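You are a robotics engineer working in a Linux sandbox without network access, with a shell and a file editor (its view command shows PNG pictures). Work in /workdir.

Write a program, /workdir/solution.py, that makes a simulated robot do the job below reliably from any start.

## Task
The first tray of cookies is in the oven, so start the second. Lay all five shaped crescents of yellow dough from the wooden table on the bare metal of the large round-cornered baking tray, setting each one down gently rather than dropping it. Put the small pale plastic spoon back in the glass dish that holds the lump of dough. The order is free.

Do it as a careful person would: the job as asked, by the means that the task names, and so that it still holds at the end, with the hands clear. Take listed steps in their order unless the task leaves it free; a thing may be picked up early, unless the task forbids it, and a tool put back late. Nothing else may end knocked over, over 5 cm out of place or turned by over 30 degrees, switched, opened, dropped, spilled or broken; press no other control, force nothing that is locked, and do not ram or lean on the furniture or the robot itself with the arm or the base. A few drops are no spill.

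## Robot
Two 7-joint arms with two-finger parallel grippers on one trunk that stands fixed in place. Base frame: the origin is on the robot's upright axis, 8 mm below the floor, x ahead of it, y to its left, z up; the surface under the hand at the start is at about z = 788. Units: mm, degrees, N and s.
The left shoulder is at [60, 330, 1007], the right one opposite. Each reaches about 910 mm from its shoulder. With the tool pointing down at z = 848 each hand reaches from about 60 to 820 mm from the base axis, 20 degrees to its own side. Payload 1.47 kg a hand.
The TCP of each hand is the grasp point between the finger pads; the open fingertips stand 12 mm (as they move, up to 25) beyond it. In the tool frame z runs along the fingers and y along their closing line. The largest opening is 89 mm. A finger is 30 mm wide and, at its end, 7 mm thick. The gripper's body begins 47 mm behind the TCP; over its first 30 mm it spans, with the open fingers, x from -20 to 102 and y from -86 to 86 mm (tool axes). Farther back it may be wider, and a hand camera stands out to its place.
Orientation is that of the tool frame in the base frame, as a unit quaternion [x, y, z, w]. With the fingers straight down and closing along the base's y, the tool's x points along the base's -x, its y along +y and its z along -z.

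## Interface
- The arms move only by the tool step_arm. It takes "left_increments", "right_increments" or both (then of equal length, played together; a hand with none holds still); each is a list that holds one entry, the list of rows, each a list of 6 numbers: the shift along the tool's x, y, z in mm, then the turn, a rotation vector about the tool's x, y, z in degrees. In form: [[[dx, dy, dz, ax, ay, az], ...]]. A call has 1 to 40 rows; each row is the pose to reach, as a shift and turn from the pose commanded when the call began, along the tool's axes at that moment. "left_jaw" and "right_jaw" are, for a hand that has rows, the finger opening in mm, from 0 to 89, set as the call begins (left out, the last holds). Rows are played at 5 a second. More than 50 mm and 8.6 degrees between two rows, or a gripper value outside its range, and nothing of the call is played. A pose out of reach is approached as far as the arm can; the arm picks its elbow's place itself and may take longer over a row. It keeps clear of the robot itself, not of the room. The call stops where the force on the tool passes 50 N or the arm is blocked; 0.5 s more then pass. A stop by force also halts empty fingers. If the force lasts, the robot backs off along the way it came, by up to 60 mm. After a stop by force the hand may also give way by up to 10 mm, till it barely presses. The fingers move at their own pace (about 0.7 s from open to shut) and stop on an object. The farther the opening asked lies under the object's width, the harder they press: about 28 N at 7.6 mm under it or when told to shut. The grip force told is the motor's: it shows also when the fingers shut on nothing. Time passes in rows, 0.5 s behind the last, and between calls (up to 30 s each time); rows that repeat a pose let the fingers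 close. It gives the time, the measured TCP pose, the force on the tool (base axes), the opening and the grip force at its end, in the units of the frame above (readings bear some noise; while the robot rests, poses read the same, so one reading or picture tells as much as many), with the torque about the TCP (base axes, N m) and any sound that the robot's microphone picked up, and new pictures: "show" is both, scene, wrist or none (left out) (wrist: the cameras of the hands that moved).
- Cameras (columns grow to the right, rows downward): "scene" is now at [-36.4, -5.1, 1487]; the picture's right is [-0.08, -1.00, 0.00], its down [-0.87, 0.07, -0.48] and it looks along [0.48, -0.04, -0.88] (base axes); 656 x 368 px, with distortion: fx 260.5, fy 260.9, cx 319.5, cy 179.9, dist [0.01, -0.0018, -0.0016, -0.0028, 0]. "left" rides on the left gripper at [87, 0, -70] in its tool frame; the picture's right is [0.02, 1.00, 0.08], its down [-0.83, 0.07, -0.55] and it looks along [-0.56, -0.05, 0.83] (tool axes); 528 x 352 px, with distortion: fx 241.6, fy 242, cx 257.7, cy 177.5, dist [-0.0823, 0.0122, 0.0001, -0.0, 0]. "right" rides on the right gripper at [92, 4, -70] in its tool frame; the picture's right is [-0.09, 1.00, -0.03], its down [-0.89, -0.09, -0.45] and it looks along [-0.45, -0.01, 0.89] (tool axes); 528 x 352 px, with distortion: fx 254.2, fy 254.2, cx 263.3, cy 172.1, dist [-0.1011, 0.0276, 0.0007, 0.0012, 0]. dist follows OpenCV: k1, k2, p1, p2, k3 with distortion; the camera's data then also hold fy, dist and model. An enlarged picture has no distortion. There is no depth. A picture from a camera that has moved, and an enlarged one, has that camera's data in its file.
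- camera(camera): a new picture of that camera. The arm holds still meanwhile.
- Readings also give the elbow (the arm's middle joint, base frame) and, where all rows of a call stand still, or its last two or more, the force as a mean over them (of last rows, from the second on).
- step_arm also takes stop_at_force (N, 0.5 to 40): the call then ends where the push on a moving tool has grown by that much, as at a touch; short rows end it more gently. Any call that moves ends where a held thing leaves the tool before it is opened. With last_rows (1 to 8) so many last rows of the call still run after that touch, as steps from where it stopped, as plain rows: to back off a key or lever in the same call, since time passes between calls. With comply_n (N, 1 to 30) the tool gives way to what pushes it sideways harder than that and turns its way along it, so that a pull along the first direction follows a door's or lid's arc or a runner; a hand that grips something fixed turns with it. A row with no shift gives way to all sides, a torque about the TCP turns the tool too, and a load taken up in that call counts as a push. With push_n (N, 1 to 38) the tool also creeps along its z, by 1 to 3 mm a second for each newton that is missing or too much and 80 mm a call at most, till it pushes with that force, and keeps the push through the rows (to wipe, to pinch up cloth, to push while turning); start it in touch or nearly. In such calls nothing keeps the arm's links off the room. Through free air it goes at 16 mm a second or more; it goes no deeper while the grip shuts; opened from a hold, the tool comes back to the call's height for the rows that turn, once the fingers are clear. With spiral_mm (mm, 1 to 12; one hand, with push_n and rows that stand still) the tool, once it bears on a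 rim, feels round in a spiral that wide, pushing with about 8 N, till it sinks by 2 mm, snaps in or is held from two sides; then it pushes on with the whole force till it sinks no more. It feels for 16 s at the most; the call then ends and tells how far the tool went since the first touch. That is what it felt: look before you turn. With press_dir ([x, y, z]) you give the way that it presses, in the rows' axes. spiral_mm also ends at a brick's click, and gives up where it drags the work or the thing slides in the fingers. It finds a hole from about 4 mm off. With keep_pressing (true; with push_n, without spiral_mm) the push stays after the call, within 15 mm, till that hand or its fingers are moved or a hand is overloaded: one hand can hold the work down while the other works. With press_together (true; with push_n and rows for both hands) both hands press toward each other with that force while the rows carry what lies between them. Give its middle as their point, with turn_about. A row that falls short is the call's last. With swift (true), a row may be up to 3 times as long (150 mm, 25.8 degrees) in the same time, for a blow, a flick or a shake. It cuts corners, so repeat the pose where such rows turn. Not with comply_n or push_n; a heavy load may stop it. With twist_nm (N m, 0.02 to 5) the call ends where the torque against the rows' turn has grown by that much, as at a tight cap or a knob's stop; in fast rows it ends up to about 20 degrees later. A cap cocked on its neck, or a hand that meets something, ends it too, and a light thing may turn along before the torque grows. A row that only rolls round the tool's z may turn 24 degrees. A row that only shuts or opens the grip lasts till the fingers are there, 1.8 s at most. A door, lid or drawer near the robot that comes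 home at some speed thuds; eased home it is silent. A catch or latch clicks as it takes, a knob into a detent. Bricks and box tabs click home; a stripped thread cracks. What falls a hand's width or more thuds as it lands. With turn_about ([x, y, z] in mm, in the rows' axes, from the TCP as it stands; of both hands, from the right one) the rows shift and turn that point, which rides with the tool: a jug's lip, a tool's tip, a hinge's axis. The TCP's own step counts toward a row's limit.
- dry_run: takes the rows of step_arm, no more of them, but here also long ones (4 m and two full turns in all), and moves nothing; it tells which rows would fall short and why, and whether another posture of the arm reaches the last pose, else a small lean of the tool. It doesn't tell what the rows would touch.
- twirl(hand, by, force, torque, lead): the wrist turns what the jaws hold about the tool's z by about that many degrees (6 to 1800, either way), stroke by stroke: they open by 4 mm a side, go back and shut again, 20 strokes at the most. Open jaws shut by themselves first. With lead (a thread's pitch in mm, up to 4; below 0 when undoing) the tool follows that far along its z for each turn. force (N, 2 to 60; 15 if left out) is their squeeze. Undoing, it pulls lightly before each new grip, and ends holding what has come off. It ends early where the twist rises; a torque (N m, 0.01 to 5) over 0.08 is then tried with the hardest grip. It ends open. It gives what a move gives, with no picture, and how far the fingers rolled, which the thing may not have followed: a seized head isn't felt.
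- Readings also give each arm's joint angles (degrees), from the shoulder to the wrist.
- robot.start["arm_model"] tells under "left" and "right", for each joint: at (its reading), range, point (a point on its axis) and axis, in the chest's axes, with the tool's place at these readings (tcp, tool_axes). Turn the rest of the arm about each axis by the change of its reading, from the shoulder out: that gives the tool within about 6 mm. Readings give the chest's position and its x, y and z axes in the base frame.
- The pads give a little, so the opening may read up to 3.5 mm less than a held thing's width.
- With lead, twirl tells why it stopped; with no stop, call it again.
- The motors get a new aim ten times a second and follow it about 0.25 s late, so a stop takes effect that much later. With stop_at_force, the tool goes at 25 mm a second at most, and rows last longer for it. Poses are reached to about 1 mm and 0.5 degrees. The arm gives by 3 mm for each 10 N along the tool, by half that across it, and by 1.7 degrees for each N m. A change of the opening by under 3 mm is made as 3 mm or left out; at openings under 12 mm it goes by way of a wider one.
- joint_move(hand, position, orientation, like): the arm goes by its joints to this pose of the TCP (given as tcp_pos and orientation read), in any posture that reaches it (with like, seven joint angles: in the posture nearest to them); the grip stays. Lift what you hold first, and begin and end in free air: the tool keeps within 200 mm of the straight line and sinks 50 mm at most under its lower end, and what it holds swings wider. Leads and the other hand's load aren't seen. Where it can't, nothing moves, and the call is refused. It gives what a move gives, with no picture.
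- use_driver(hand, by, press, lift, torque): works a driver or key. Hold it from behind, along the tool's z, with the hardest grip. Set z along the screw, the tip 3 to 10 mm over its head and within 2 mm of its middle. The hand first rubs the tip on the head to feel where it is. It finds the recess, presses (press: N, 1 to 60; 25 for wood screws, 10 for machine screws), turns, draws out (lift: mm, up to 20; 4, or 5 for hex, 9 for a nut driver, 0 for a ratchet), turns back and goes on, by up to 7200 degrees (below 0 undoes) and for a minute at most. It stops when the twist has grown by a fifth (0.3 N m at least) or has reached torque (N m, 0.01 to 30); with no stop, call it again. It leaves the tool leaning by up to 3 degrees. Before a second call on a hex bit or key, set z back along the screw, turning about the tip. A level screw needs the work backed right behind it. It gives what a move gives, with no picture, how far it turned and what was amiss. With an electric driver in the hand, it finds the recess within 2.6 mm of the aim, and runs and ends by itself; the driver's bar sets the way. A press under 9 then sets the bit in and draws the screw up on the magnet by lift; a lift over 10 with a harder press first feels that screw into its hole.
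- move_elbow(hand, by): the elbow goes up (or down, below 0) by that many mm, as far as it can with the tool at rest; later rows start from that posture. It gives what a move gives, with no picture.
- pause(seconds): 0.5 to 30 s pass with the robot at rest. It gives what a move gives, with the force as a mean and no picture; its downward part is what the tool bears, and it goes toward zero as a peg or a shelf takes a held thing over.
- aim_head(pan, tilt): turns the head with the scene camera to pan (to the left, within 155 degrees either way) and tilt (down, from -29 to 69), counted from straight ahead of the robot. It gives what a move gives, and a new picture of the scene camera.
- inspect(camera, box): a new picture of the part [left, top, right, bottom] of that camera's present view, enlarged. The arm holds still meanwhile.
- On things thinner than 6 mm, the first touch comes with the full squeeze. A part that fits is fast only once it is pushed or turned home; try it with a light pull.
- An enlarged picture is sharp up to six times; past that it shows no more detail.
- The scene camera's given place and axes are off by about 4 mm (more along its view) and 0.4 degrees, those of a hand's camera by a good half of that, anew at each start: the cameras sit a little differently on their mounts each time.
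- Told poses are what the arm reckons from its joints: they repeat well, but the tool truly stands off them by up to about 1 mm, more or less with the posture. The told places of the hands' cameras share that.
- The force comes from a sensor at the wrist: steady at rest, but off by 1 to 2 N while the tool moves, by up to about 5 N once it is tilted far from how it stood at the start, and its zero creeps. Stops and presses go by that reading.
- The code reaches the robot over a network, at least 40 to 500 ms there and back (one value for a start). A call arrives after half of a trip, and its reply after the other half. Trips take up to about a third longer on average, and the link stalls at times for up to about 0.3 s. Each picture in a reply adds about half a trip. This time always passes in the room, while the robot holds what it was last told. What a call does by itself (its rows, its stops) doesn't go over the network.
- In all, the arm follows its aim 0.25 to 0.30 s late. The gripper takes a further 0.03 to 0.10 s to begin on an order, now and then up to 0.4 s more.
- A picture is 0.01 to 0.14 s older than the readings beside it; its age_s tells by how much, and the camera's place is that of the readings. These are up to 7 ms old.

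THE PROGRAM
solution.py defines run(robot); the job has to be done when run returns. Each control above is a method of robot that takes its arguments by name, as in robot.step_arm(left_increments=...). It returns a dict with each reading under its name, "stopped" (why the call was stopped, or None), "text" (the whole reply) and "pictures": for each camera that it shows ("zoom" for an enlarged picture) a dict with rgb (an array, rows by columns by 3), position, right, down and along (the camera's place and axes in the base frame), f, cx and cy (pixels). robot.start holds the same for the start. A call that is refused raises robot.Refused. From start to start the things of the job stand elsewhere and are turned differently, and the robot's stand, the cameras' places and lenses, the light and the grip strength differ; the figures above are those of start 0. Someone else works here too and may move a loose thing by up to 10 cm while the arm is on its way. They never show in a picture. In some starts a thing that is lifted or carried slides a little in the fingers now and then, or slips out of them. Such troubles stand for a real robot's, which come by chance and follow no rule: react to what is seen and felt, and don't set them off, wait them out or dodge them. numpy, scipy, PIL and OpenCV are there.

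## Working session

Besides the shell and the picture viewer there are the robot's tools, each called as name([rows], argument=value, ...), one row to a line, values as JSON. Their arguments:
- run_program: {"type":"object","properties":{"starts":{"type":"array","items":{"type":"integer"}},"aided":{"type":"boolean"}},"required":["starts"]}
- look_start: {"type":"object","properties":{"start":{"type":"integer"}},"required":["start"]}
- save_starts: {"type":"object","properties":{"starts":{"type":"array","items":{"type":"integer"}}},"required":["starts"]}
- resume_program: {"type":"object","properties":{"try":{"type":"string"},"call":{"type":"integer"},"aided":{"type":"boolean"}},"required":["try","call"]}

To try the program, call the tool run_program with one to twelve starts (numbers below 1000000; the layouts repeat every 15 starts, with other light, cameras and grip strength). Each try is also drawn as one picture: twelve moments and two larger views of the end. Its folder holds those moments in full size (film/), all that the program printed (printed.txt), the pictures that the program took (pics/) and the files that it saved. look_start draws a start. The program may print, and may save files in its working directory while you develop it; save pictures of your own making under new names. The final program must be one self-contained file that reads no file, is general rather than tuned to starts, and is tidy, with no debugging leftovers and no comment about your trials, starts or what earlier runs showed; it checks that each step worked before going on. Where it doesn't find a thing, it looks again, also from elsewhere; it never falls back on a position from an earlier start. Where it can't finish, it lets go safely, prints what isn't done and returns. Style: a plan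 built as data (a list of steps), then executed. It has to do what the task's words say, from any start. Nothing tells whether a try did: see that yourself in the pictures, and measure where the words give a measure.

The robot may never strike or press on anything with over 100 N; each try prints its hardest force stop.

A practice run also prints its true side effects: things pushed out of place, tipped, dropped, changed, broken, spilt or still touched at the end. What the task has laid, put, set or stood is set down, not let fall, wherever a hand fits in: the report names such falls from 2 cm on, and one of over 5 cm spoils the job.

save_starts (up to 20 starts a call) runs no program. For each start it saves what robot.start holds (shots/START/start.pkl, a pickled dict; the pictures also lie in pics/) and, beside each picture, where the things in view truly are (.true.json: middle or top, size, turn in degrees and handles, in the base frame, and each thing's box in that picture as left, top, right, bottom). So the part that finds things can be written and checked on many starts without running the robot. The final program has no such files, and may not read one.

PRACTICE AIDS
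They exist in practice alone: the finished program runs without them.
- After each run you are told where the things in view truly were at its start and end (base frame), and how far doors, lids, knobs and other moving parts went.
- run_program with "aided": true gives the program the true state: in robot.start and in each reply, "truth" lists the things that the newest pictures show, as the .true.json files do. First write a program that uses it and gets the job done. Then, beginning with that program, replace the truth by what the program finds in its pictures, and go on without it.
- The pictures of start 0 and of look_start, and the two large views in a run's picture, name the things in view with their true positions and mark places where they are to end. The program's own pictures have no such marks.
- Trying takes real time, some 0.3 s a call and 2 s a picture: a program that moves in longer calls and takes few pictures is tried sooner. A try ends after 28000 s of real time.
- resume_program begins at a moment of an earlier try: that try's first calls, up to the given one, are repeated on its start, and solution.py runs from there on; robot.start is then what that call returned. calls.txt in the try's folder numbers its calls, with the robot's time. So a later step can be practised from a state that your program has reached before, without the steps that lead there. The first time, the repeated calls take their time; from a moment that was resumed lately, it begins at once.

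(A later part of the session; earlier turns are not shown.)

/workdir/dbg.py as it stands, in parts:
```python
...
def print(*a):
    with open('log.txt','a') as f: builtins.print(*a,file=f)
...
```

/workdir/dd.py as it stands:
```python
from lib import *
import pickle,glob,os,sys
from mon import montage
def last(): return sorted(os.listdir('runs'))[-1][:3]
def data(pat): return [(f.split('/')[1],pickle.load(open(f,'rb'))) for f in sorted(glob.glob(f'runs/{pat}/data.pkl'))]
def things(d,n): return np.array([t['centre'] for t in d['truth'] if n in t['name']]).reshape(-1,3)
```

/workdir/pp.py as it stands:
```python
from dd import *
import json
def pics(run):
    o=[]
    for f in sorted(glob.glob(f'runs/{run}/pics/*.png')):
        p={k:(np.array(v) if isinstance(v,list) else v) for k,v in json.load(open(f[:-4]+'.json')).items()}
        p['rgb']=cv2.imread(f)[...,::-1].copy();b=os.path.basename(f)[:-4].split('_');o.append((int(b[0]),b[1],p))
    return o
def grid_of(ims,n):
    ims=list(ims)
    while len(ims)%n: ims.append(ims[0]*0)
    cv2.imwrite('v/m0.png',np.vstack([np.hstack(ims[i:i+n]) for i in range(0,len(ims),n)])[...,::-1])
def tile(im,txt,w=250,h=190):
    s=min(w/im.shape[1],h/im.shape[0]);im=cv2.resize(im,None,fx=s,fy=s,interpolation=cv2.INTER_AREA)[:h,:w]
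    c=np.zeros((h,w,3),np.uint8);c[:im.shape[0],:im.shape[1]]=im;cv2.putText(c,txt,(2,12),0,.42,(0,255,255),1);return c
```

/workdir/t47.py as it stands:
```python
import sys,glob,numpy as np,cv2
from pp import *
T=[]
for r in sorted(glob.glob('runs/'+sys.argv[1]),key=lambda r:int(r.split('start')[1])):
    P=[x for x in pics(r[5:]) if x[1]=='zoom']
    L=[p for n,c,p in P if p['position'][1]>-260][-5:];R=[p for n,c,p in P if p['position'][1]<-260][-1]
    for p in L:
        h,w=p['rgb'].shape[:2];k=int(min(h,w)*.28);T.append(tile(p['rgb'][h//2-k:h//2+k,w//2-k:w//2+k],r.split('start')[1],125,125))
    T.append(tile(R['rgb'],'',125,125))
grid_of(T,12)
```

View /workdir/v/m1.png

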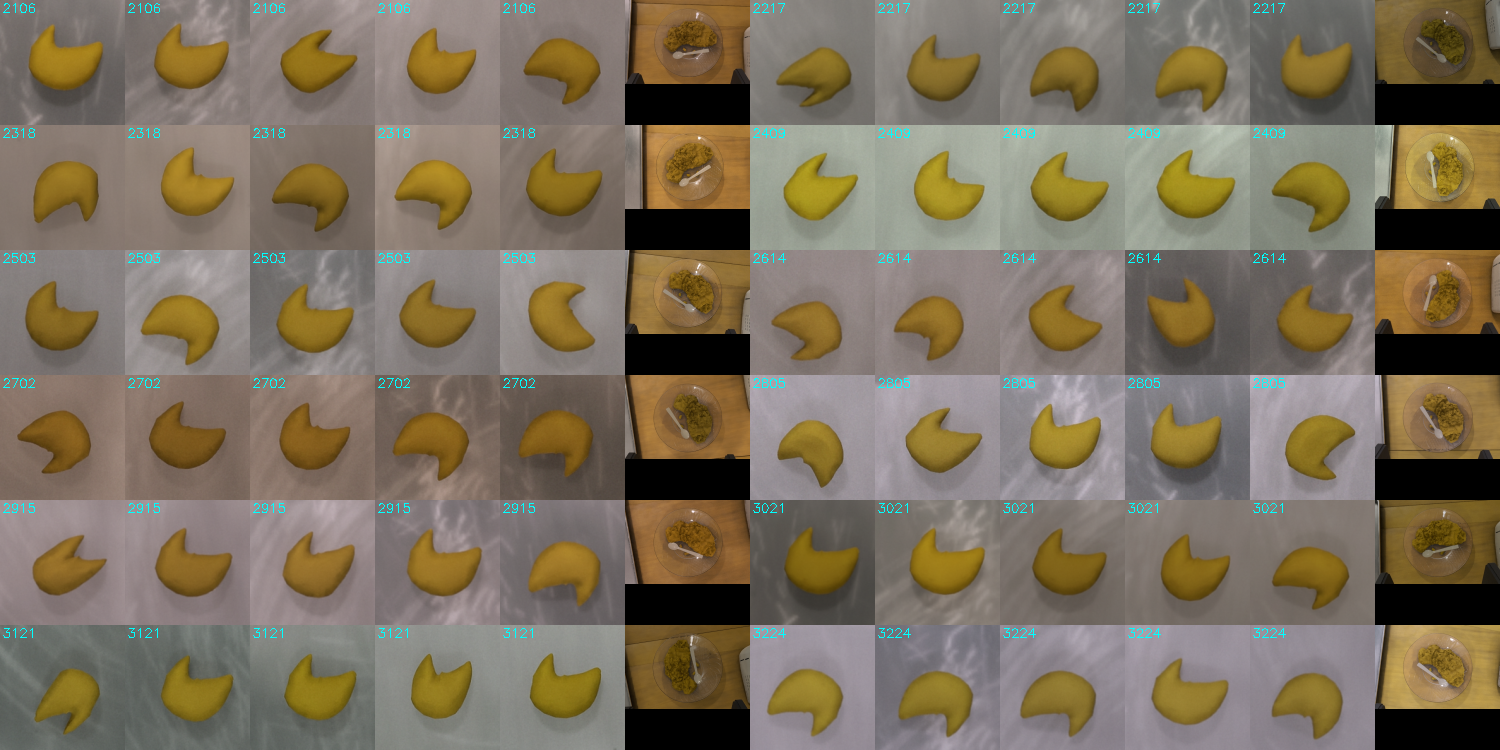

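View /workdir/v/m0.png

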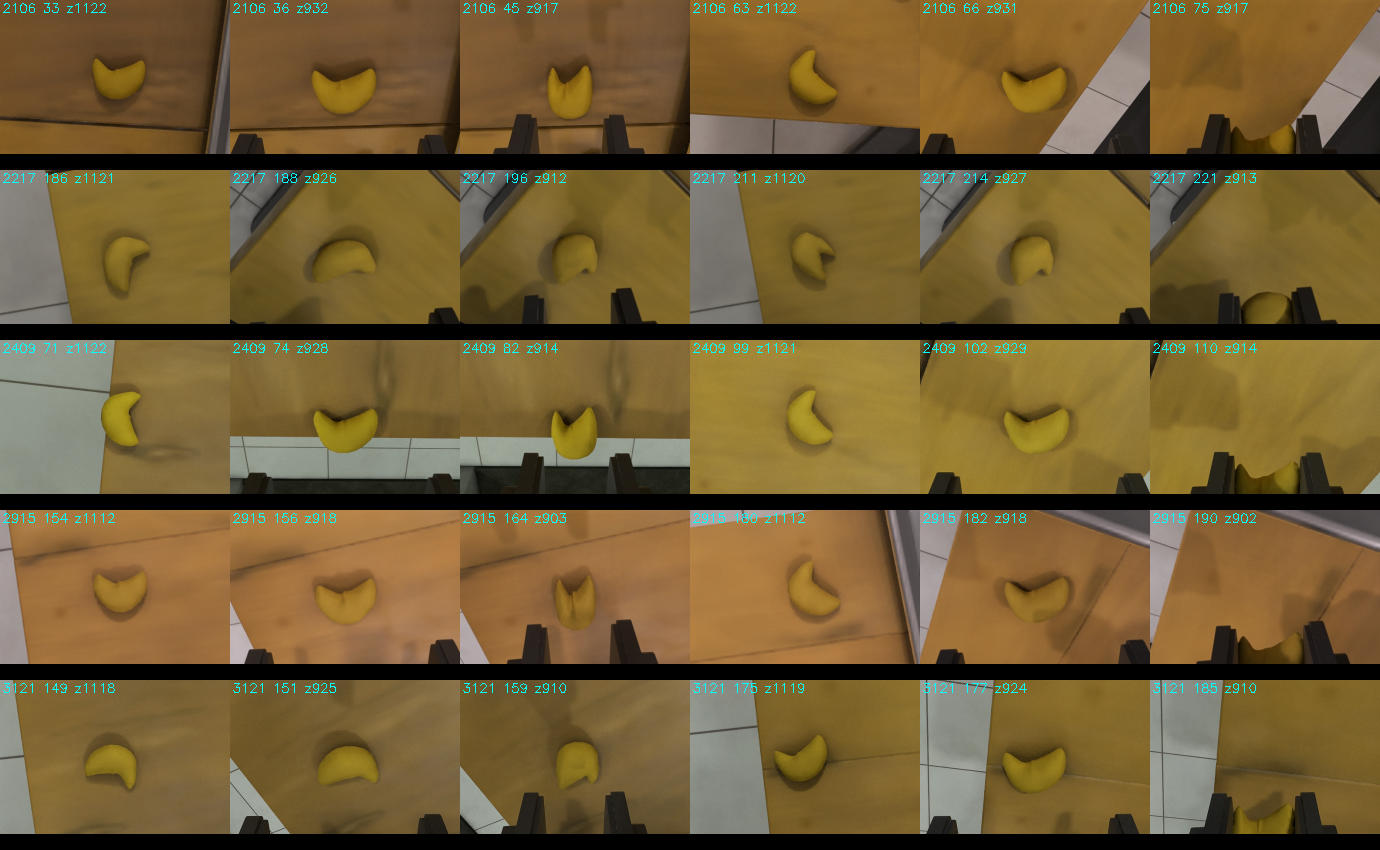

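run_program(starts=[3303,3412,3505,3611,73518,84007,96010,108011,120006,135008,150009,165013])

```text
start 3303: the program ran to its end; ended at 419 s after 256 calls; force stops 0; side effects: none; picture: runs/059_start3303/film.png
truly, at the start (base frame, mm): dough crescent middle [277.0, 349.0, 784.0]; round-cornered baking tray middle [558.0, -9.0, 793.0], turned 93.0 degrees; dough crescent middle [355.0, 226.0, 784.0]; dough crescent middle [708.0, 376.0, 783.0]; dough crescent middle [472.0, 358.0, 784.0]; dough crescent middle [496.0, 307.0, 784.0]; plastic spoon middle [282.0, -411.0, 780.0], turned 125.0 degrees; glass dish middle [674.0, -409.0, 800.0], turned -3.0 degrees
truly, at the end (base frame, mm): dough crescent middle [461.0, 46.0, 787.0]; round-cornered baking tray middle [558.0, -9.0, 793.0], turned 93.0 degrees; dough crescent middle [596.0, 51.0, 787.0]; dough crescent middle [397.0, 44.0, 786.0]; dough crescent middle [528.0, 49.0, 787.0]; dough crescent middle [667.0, 77.0, 787.0]; plastic spoon middle [641.0, -417.0, 793.0], turned 111.0 degrees; glass dish middle [674.0, -409.0, 800.0], turned -3.0 degrees; mixer speed slider middle [646.0, -664.0, 932.0], slid to 0.0 (shut 0.0, open 24.0); dough bit middle [645.0, -429.0, 788.0]; dough bit middle [651.0, -395.0, 787.0]; hand mixer middle [618.0, -668.0, 853.0], turned -84.0 degrees; dough lump middle [699.0, -404.0, 798.0]
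truly, parts that move: mixer speed slider slides from 0 (shut) to 24 (open) mm: 0 at the start, 0 to 0 on the way, 0 at the end
All done.

start 3412: the program ran to its end; ended at 403 s after 254 calls; force stops 0; side effects: none; picture: runs/059_start3412/film.png
truly, at the start (base frame, mm): dough crescent middle [680.0, 340.0, 790.0]; round-cornered baking tray middle [606.0, -12.0, 799.0], turned 97.0 degrees; dough crescent middle [749.0, 313.0, 790.0]; dough crescent middle [423.0, 295.0, 789.0]; dough crescent middle [578.0, 392.0, 790.0]; dough crescent middle [312.0, 332.0, 790.0]; plastic spoon middle [331.0, -486.0, 786.0], turned -85.0 degrees; glass dish middle [575.0, -383.0, 806.0], turned -87.0 degrees
truly, at the end (base frame, mm): dough crescent middle [627.0, 52.0, 793.0]; round-cornered baking tray middle [606.0, -12.0, 799.0], turned 97.0 degrees; dough crescent middle [498.0, 37.0, 793.0]; dough crescent middle [565.0, 46.0, 792.0]; dough crescent middle [694.0, 60.0, 793.0]; dough crescent middle [440.0, 26.0, 793.0]; plastic spoon middle [566.0, -355.0, 798.0], turned 21.0 degrees; glass dish middle [575.0, -383.0, 806.0], turned -87.0 degrees; dough lump middle [582.0, -407.0, 804.0]; mixer speed slider middle [756.0, -623.0, 938.0], slid to 0.0 (shut 0.0, open 24.0); dough bit middle [553.0, -356.0, 794.0]; dough bit middle [587.0, -358.0, 793.0]; hand mixer middle [728.0, -629.0, 859.0], turned -82.0 degrees
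truly, parts that move: mixer speed slider slides from 0 (shut) to 24 (open) mm: 0 at the start, 0 to 0 on the way, 0 at the end
All done.

start 3505: the program ran to its end; ended at 441 s after 255 calls; force stops 0; side effects: none; picture: runs/059_start3505/film.png
truly, at the start (base frame, mm): dough crescent middle [360.0, 337.0, 794.0]; round-cornered baking tray middle [567.0, 30.0, 803.0], turned 95.0 degrees; dough crescent middle [545.0, 287.0, 794.0]; dough crescent middle [592.0, 338.0, 793.0]; dough crescent middle [733.0, 359.0, 794.0]; dough crescent middle [483.0, 390.0, 794.0]; plastic spoon middle [328.0, -541.0, 790.0], turned -68.0 degrees; glass dish middle [567.0, -366.0, 810.0], turned -66.0 degrees; dough bit middle [536.0, -349.0, 798.0]; dough bit middle [568.0, -339.0, 797.0]
truly, at the end (base frame, mm): dough crescent middle [655.0, 98.0, 797.0]; round-cornered baking tray middle [567.0, 30.0, 803.0], turned 95.0 degrees; dough crescent middle [597.0, 91.0, 797.0]; dough crescent middle [467.0, 79.0, 796.0]; dough crescent middle [396.0, 75.0, 797.0]; dough crescent middle [532.0, 85.0, 797.0]; plastic spoon middle [544.0, -334.0, 804.0], turned 47.0 degrees; glass dish middle [567.0, -366.0, 810.0], turned -66.0 degrees; mixer speed slider middle [714.0, -606.0, 942.0], slid to 0.0 (shut 0.0, open 24.0); dough lump middle [582.0, -386.0, 808.0]; dough bit middle [536.0, -349.0, 798.0]; dough bit middle [568.0, -339.0, 797.0]; hand mixer middle [685.0, -613.0, 863.0], turned -79.0 degrees
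truly, parts that move: mixer speed slider slides from 0 (shut) to 24 (open) mm: 0 at the start, 0 to 0 on the way, 0 at the end
All done.

start 3611: the program ran to its end; ended at 423 s after 282 calls; force stops 0; side effects: none; picture: runs/059_start3611/film.png
truly, at the start (base frame, mm): dough crescent middle [344.0, 273.0, 795.0]; round-cornered baking tray middle [575.0, -103.0, 804.0], turned -94.0 degrees; dough crescent middle [542.0, 278.0, 795.0]; dough crescent middle [511.0, 151.0, 795.0]; dough crescent middle [628.0, 264.0, 795.0]; dough crescent middle [451.0, 277.0, 795.0]; plastic spoon middle [241.0, -375.0, 791.0], turned 44.0 degrees; glass dish middle [608.0, -498.0, 811.0], turned -108.0 degrees
truly, at the end (base frame, mm): dough crescent middle [423.0, -33.0, 798.0]; round-cornered baking tray middle [575.0, -103.0, 804.0], turned -94.0 degrees; dough crescent middle [618.0, -46.0, 798.0]; dough crescent middle [488.0, -38.0, 798.0]; dough crescent middle [549.0, -113.0, 798.0]; dough crescent middle [548.0, -39.0, 798.0]; plastic spoon middle [608.0, -463.0, 805.0], turned 4.0 degrees; glass dish middle [608.0, -498.0, 811.0], turned -108.0 degrees; dough bit middle [596.0, -465.0, 799.0]; dough lump middle [606.0, -523.0, 809.0]; dough bit middle [627.0, -480.0, 798.0]; mixer speed slider middle [571.0, -766.0, 943.0], slid to 0.0 (shut 0.0, open 24.0); hand mixer middle [542.0, -765.0, 864.0], turned -93.0 degrees
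truly, parts that move: mixer speed slider slides from 0 (shut) to 24 (open) mm: 0 at the start, 0 to 0 on the way, 0 at the end
lay crescent 4 on the tray: the crescent has stayed on the table
All done.

start 73518: the program ran to its end; ended at 430 s after 284 calls; force stops 0; side effects: none; picture: runs/059_start73518/film.png
truly, at the start (base frame, mm): dough crescent middle [277.0, 349.0, 784.0]; round-cornered baking tray middle [558.0, -9.0, 793.0], turned 93.0 degrees; dough crescent middle [355.0, 226.0, 784.0]; dough crescent middle [707.0, 376.0, 783.0]; dough crescent middle [472.0, 358.0, 784.0]; dough crescent middle [496.0, 307.0, 784.0]; plastic spoon middle [283.0, -411.0, 780.0], turned 125.0 degrees; glass dish middle [674.0, -409.0, 800.0], turned -3.0 degrees; dough bit middle [651.0, -395.0, 787.0]
truly, at the end (base frame, mm): dough crescent middle [383.0, 20.0, 787.0]; round-cornered baking tray middle [558.0, -9.0, 793.0], turned 93.0 degrees; dough crescent middle [588.0, 46.0, 787.0]; dough crescent middle [458.0, 43.0, 786.0]; dough crescent middle [521.0, 46.0, 787.0]; dough crescent middle [635.0, 64.0, 788.0]; plastic spoon middle [646.0, -415.0, 792.0], turned 105.0 degrees; glass dish middle [674.0, -409.0, 800.0], turned -3.0 degrees; mixer speed slider middle [647.0, -664.0, 932.0], slid to 0.0 (shut 0.0, open 24.0); dough bit middle [645.0, -428.0, 788.0]; hand mixer middle [618.0, -668.0, 853.0], turned -84.0 degrees; dough bit middle [651.0, -395.0, 787.0]; dough lump middle [699.0, -404.0, 798.0]
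truly, parts that move: mixer speed slider slides from 0 (shut) to 24 (open) mm: 0 at the start, 0 to 0 on the way, 0 at the end
lay crescent 4 on the tray: the crescent was lost on the way
All done.

start 84007: the program ran to its end; ended at 539 s after 257 calls; force stops 0; side effects: none; picture: runs/059_start84007/film.png
truly, at the start (base frame, mm): dough crescent middle [680.0, 340.0, 790.0]; round-cornered baking tray middle [606.0, -12.0, 799.0], turned 97.0 degrees; dough crescent middle [749.0, 313.0, 790.0]; dough crescent middle [423.0, 295.0, 789.0]; dough crescent middle [578.0, 392.0, 790.0]; dough crescent middle [312.0, 332.0, 790.0]; plastic spoon middle [331.0, -486.0, 786.0], turned -85.0 degrees; glass dish middle [575.0, -383.0, 806.0], turned -87.0 degrees; dough bit middle [553.0, -356.0, 794.0]; dough bit middle [587.0, -358.0, 793.0]
truly, at the end (base frame, mm): dough crescent middle [691.0, 61.0, 793.0]; round-cornered baking tray middle [606.0, -12.0, 799.0], turned 97.0 degrees; dough crescent middle [511.0, 59.0, 793.0]; dough crescent middle [562.0, 48.0, 792.0]; dough crescent middle [627.0, 56.0, 793.0]; dough crescent middle [425.0, 12.0, 793.0]; plastic spoon middle [568.0, -355.0, 798.0], turned 21.0 degrees; glass dish middle [575.0, -383.0, 806.0], turned -87.0 degrees; dough lump middle [582.0, -407.0, 804.0]; mixer speed slider middle [756.0, -623.0, 938.0], slid to 0.0 (shut 0.0, open 24.0); dough bit middle [553.0, -356.0, 794.0]; dough bit middle [587.0, -358.0, 793.0]; hand mixer middle [728.0, -629.0, 859.0], turned -82.0 degrees
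truly, parts that move: mixer speed slider slides from 0 (shut) to 24 (open) mm: 0 at the start, 0 to 0 on the way, 0 at the end
lay crescent 3 on the tray: the left hand didn't get to [ 540. -109.]: it fell short
All done.

start 96010: the program ran to its end; ended at 422 s after 254 calls; force stops 0; side effects: none; picture: runs/059_start96010/film.png
truly, at the start (base frame, mm): dough crescent middle [360.0, 337.0, 794.0]; round-cornered baking tray middle [567.0, 30.0, 803.0], turned 95.0 degrees; dough crescent middle [545.0, 287.0, 794.0]; dough crescent middle [592.0, 338.0, 793.0]; dough crescent middle [733.0, 359.0, 794.0]; dough crescent middle [483.0, 390.0, 794.0]; plastic spoon middle [328.0, -541.0, 790.0], turned -68.0 degrees; glass dish middle [567.0, -366.0, 810.0], turned -66.0 degrees; dough bit middle [536.0, -349.0, 798.0]; dough bit middle [568.0, -339.0, 797.0]
truly, at the end (base frame, mm): dough crescent middle [654.0, 99.0, 797.0]; round-cornered baking tray middle [567.0, 30.0, 803.0], turned 95.0 degrees; dough crescent middle [594.0, 94.0, 797.0]; dough crescent middle [465.0, 81.0, 796.0]; dough crescent middle [409.0, 98.0, 797.0]; dough crescent middle [530.0, 84.0, 797.0]; plastic spoon middle [542.0, -336.0, 804.0], turned 49.0 degrees; glass dish middle [567.0, -366.0, 810.0], turned -66.0 degrees; mixer speed slider middle [714.0, -606.0, 942.0], slid to 0.0 (shut 0.0, open 24.0); dough lump middle [582.0, -386.0, 808.0]; dough bit middle [536.0, -349.0, 798.0]; dough bit middle [568.0, -339.0, 797.0]; hand mixer middle [685.0, -613.0, 863.0], turned -79.0 degrees
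truly, parts that move: mixer speed slider slides from 0 (shut) to 24 (open) mm: 0 at the start, 0 to 0 on the way, 0 at the end
All done.

start 108011: the program ran to its end; ended at 414 s after 256 calls; force stops 0; side effects: none; picture: runs/059_start108011/film.png
truly, at the start (base frame, mm): dough crescent middle [344.0, 273.0, 795.0]; round-cornered baking tray middle [575.0, -103.0, 804.0], turned -94.0 degrees; dough crescent middle [542.0, 278.0, 795.0]; dough crescent middle [511.0, 151.0, 795.0]; dough crescent middle [628.0, 264.0, 795.0]; dough crescent middle [450.0, 277.0, 795.0]; plastic spoon middle [241.0, -375.0, 791.0], turned 44.0 degrees; glass dish middle [608.0, -498.0, 811.0], turned -108.0 degrees
truly, at the end (base frame, mm): dough crescent middle [549.0, -114.0, 798.0]; round-cornered baking tray middle [575.0, -103.0, 804.0], turned -94.0 degrees; dough crescent middle [552.0, -44.0, 798.0]; dough crescent middle [423.0, -35.0, 798.0]; dough crescent middle [486.0, -42.0, 798.0]; dough crescent middle [611.0, -44.0, 798.0]; plastic spoon middle [611.0, -464.0, 805.0], turned 7.0 degrees; glass dish middle [608.0, -498.0, 811.0], turned -108.0 degrees; dough bit middle [597.0, -465.0, 799.0]; dough lump middle [606.0, -523.0, 809.0]; dough bit middle [627.0, -479.0, 798.0]; mixer speed slider middle [571.0, -766.0, 943.0], slid to 0.0 (shut 0.0, open 24.0); hand mixer middle [542.0, -765.0, 864.0], turned -93.0 degrees
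truly, parts that move: mixer speed slider slides from 0 (shut) to 24 (open) mm: 0 at the start, 0 to 0 on the way, 0 at the end
All done.

start 120006: the program ran to its end; ended at 585 s after 340 calls; force stops 0; side effects: none; picture: runs/059_start120006/film.png
truly, at the start (base frame, mm): dough crescent middle [278.0, 282.0, 788.0]; round-cornered baking tray middle [567.0, -32.0, 797.0], turned -95.0 degrees; dough crescent middle [414.0, 237.0, 788.0]; dough crescent middle [763.0, 222.0, 788.0]; dough crescent middle [808.0, 346.0, 788.0]; dough crescent middle [347.0, 229.0, 788.0]; plastic spoon middle [413.0, -561.0, 784.0], turned 29.0 degrees; glass dish middle [658.0, -446.0, 804.0], turned -14.0 degrees
truly, at the end (base frame, mm): dough crescent middle [603.0, 26.0, 791.0]; round-cornered baking tray middle [567.0, -32.0, 797.0], turned -95.0 degrees; dough crescent middle [667.0, 20.0, 791.0]; dough crescent middle [473.0, 38.0, 791.0]; dough crescent middle [413.0, 41.0, 791.0]; dough crescent middle [525.0, 2.0, 793.0]; plastic spoon middle [624.0, -454.0, 798.0], turned -84.0 degrees; glass dish middle [658.0, -446.0, 804.0], turned -14.0 degrees; mixer speed slider middle [634.0, -689.0, 936.0], slid to 0.0 (shut 0.0, open 24.0); dough bit middle [626.0, -461.0, 792.0]; dough bit middle [638.0, -429.0, 791.0]; dough lump middle [683.0, -447.0, 802.0]; hand mixer middle [605.0, -691.0, 857.0], turned -88.0 degrees
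truly, parts that move: mixer speed slider slides from 0 (shut) to 24 (open) mm: 0 at the start, 0 to 0 on the way, 0 at the end
see that the crescents lie flat: a look shows that it isn't done yet
All done.

start 135008: the program ran to its end; ended at 539 s after 305 calls; force stops 0; side effects: none; picture: runs/059_start135008/film.png
truly, at the start (base frame, mm): dough crescent middle [467.0, 244.0, 778.0]; round-cornered baking tray middle [637.0, -124.0, 788.0], turned -90.0 degrees; dough crescent middle [585.0, 166.0, 778.0]; dough crescent middle [791.0, 165.0, 778.0]; dough crescent middle [787.0, 216.0, 778.0]; dough crescent middle [445.0, 183.0, 778.0]; plastic spoon middle [400.0, -514.0, 775.0], turned 50.0 degrees; glass dish middle [649.0, -492.0, 794.0], turned 16.0 degrees; dough bit middle [622.0, -486.0, 782.0]; dough lump middle [671.0, -479.0, 792.0]
truly, at the end (base frame, mm): dough crescent middle [540.0, -66.0, 782.0]; round-cornered baking tray middle [637.0, -124.0, 788.0], turned -90.0 degrees; dough crescent middle [611.0, -16.0, 781.0]; dough crescent middle [472.0, -128.0, 781.0]; dough crescent middle [540.0, -134.0, 781.0]; dough crescent middle [477.0, -62.0, 781.0]; plastic spoon middle [630.0, -512.0, 786.0], turned -53.0 degrees; glass dish middle [649.0, -492.0, 794.0], turned 16.0 degrees; dough bit middle [622.0, -486.0, 782.0]; dough lump middle [671.0, -479.0, 792.0]; dough bit middle [628.0, -520.0, 783.0]; mixer speed slider middle [678.0, -785.0, 927.0], slid to 0.0 (shut 0.0, open 24.0)
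truly, parts that move: mixer speed slider slides from 0 (shut) to 24 (open) mm: 0 at the start, 0 to 0 on the way, 0 at the end
lay crescent 2 on the tray: the crescent has stayed on the table
All done.

start 150009: the program ran to its end; ended at 584 s after 344 calls; force stops 0; side effects: none; picture: runs/059_start150009/film.png
truly, at the start (base frame, mm): dough crescent middle [525.0, 248.0, 788.0]; round-cornered baking tray middle [596.0, -155.0, 797.0], turned -92.0 degrees; dough crescent middle [626.0, 170.0, 788.0]; dough crescent middle [812.0, 116.0, 788.0]; dough crescent middle [666.0, 84.0, 788.0]; dough crescent middle [354.0, 193.0, 788.0]; plastic spoon middle [335.0, -653.0, 784.0], turned 92.0 degrees; glass dish middle [560.0, -520.0, 804.0], turned -101.0 degrees; dough bit middle [545.0, -488.0, 792.0]; dough bit middle [577.0, -499.0, 791.0]; dough lump middle [561.0, -545.0, 802.0]
truly, at the end (base frame, mm): dough crescent middle [494.0, -103.0, 791.0]; round-cornered baking tray middle [596.0, -155.0, 797.0], turned -92.0 degrees; dough crescent middle [561.0, -90.0, 791.0]; dough crescent middle [497.0, -159.0, 791.0]; dough crescent middle [568.0, -166.0, 792.0]; dough crescent middle [433.0, -85.0, 791.0]; plastic spoon middle [555.0, -487.0, 797.0], turned -170.0 degrees; glass dish middle [560.0, -520.0, 804.0], turned -101.0 degrees; dough bit middle [545.0, -488.0, 792.0]; dough lump middle [561.0, -545.0, 802.0]; dough bit middle [577.0, -499.0, 791.0]; mixer speed slider middle [612.0, -818.0, 936.0], slid to 0.0 (shut 0.0, open 24.0)
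truly, parts that move: mixer speed slider slides from 0 (shut) to 24 (open) mm: 0 at the start, 0 to 0 on the way, 0 at the end
lay crescent 3 on the tray: the crescent was lost on the way
All done.

start 165013: the program ran to its end; ended at 488 s after 308 calls; force stops 0; side effects: none; picture: runs/059_start165013/film.png
truly, at the start (base frame, mm): dough crescent middle [562.0, 162.0, 793.0]; round-cornered baking tray middle [594.0, -132.0, 802.0], turned -92.0 degrees; dough crescent middle [460.0, 231.0, 793.0]; dough crescent middle [812.0, 135.0, 793.0]; dough crescent middle [764.0, 198.0, 793.0]; dough crescent middle [329.0, 169.0, 793.0]; plastic spoon middle [288.0, -369.0, 789.0], turned -33.0 degrees; glass dish middle [662.0, -554.0, 809.0], turned -57.0 degrees
truly, at the end (base frame, mm): dough crescent middle [567.0, -72.0, 796.0]; round-cornered baking tray middle [594.0, -132.0, 802.0], turned -92.0 degrees; dough crescent middle [626.0, -71.0, 796.0]; dough crescent middle [558.0, -137.0, 796.0]; dough crescent middle [448.0, -54.0, 796.0]; dough crescent middle [497.0, -66.0, 796.0]; plastic spoon middle [639.0, -536.0, 801.0], turned 51.0 degrees; glass dish middle [662.0, -554.0, 809.0], turned -57.0 degrees; dough bit middle [629.0, -543.0, 797.0]; dough bit middle [660.0, -528.0, 796.0]; dough lump middle [680.0, -572.0, 807.0]
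All done.
```

```bash
cd /workdir && python t47.py '059_*' && cp v/m0.png v/m1.png && cat > t54.py <<'E'
from pp import *
T=[]
for r in ('059_start73518','059_start150009'):
    P=[x for x in pics(r) if x[2]['position'][1]>-260]
    print(r,' '.join(f"{n}{c[0]}{p['position'][2]/100:.0f}" for n,c,p in P))
E
python t54.py; cmp solution.py runs/059_start3303/solution.py && cmp solution.py runs/058_start2106/solution.py && echo same
```

```text
059_start73518 0l11 0r11 0s15 5s15 14l12 17z11 19z9 22z9 26l13 28l13 30l12 33z11 35z9 44z9 47l9 49l9 58l9 60l13 63l13 65l13 67l13 70l12 72z11 75z9 84z9 89l9 91l9 99l9 102l13 104l13 106l13 108l13 111l12 113z11 115z9 124z9 126l9 128l9 136l9 140l13 142l13 144l13 146l13 148l12 151z11 153z9 161z9 166l9 168l9 177l13 179l13 181l12 183z11 186z9 193z9 196l9 198l9 205l9 208l13 210l13 212l13 214l13 216l12 218z11 221z9 228z9 233l9 235l9 242l9 244l13 247l13 249z11 251z11 253z11 255z11 257z11 295l13 297l13 299l13 301l13 303l13 305l13 307z11 309z11 312z11 314z11 316z11
059_start150009 0l11 0r11 0s15 6s15 15l12 18z11 20z9 23z9 27l13 29l13 32l12 34z11 37z9 45z9 48l9 51l9 60l9 62l13 65l13 67l13 69l13 72l12 74z11 77z9 85z9 88l9 90l9 98l9 102l13 104l13 106l13 109l13 111l12 113z11 116z9 125z9 127l9 129l9 138l13 141l13 143l12 145z11 148z9 156z9 160l9 162l9 170l9 172l13 174l13 177l13 179l13 181l12 183z11 185z9 198l9 200z11 202z9 210z9 212l9 214l9 222l9 224l13 226l13 230l13 232l13 234l12 236z11 238z9 251l9 253z11 255z9 263z9 265l9 267l9 274l9 277l13 279l13 281z11 283z11 285z11 287z11 289z11 291z9 303l9 305z11 307l13 309z11 311z11 314z11 316z11 318z11 361l13 363l13 365l13 367l13 369l13 371l13 373z11 375z11 377z11 379z11 381z11
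same
```

View /workdir/v/m1.png

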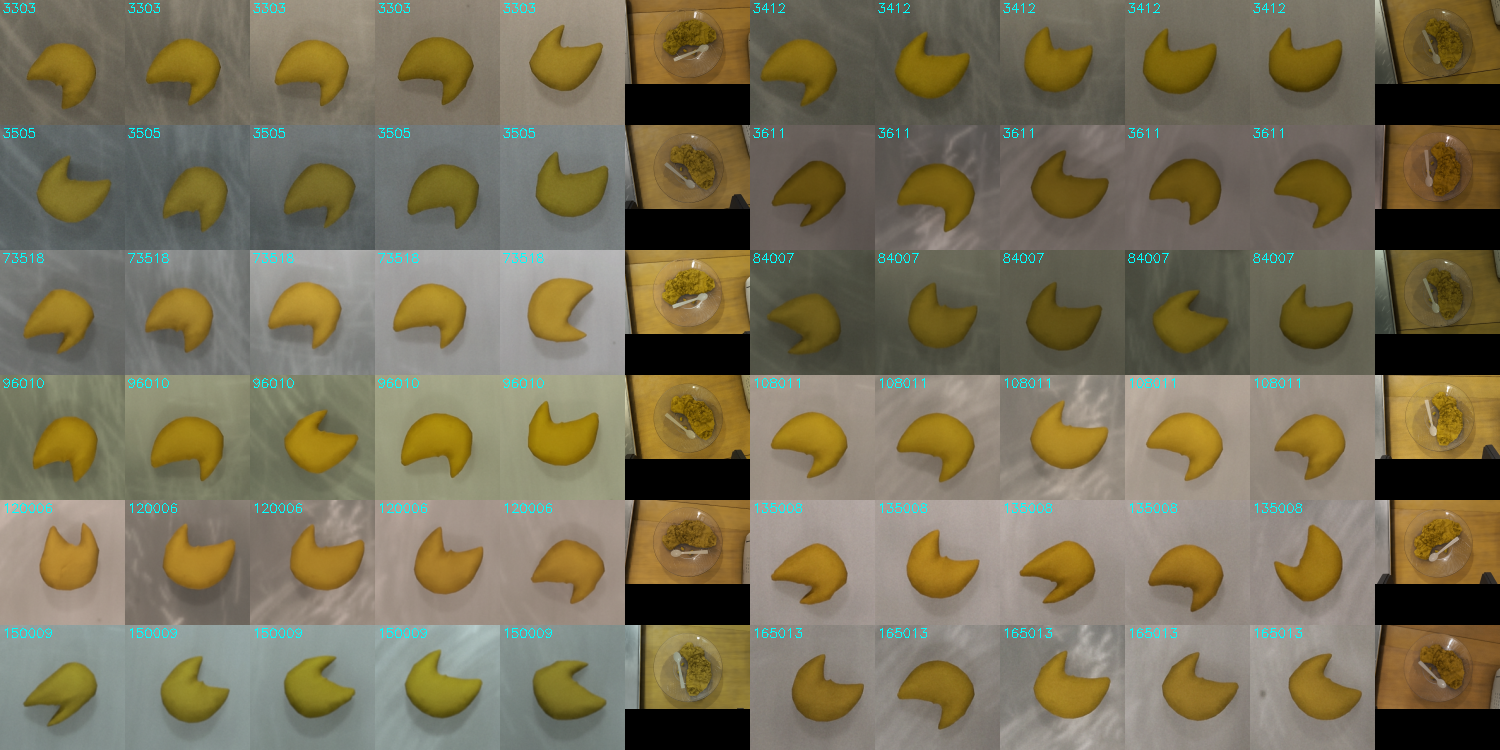

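```bash
cd /workdir && cat > t54.py <<'E'
from pp import *
T=[]
for r,ns in (('059_start73518',(148,153,161,168,181,183)),('059_start150009',(111,116,125,129,143,145))):
    for n,c,p in pics(r):
        if n in ns: T.append(tile(p['rgb'],f"{r[9:]} {n}",250,170))
# crescents that were tipped over on the tray: a low enlarged look over the tray
for r in sorted(glob.glob('runs/05[89]_*')):
    P=[x for x in pics(r[5:]) if x[2]['position'][1]>-260]
    for i in range(1,len(P)-3):
        n,c,p=P[i];q=P[i-1][2]
        if c=='zoom' and p['position'][2]<980 and P[i-1][1]=='zoom' and q['position'][2]>1050 and q['position'][1]<75 and P[i+1][1]=='left':
            print(r,n);T.append(tile(q['rgb'],f"{r[14:]} {P[i-1][0]} before tipping",250,170))
grid_of(T,6)
E
python t54.py
```

```text
runs/058_start2503 259
runs/058_start2614 228
runs/059_start120006 263
runs/059_start120006 290
runs/059_start150009 291
```

View /workdir/v/m0.png

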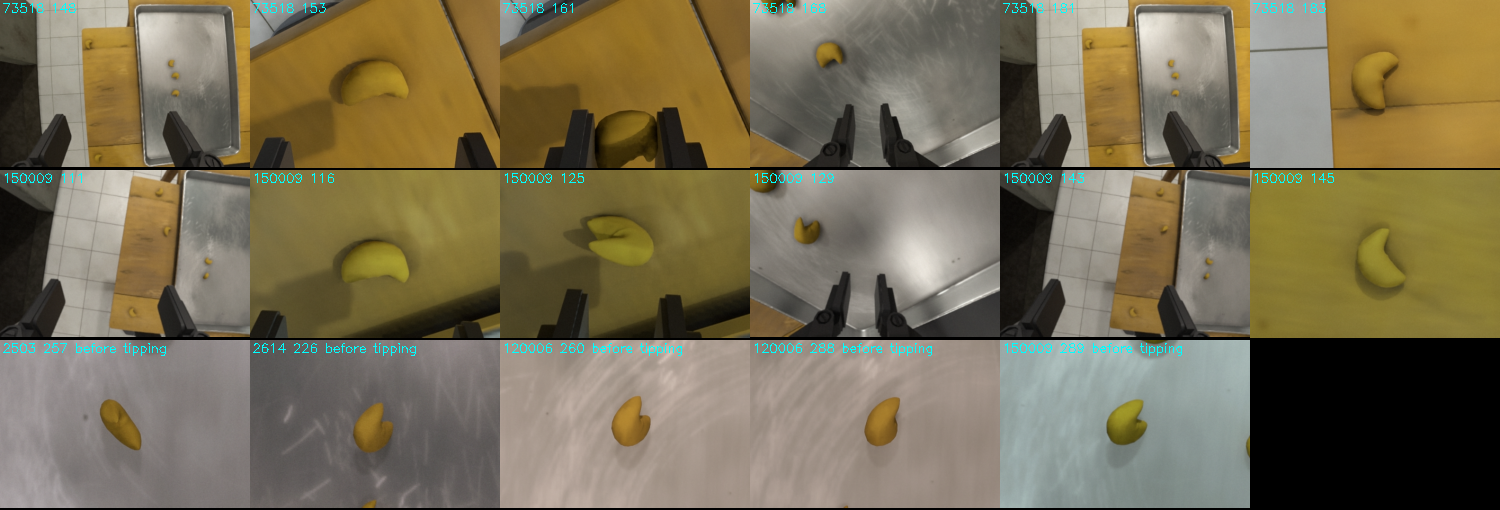

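```bash
cd /workdir && cmp solution.py runs/059_start165013/solution.py && echo "same as tried"; grep -n -i -E "open\(|pickle|truth|debug|imwrite|start [0-9]|print\(" solution.py; wc -l solution.py; python -m pyflakes solution.py 2>&1 | head -3; cat runs/05[89]_*/printed.txt | sed 's/.*: the/the/' | sort | uniq -c
```

```text
same as tried
521:    def footprint(self):
968:            print(f"{step.name}: {trouble}")
982:    print("Not done: " + "; ".join(left_undone) if left_undone else "All done.")
982 solution.py
python3.13: No module named pyflakes
     24 All done.
      1 see that the crescents lie flat: a look shows that it isn't done yet
      7 the crescent has stayed on the table
      2 the crescent was lost on the way
      1 the left hand didn't get to [ 540. -109.]: it fell short
```

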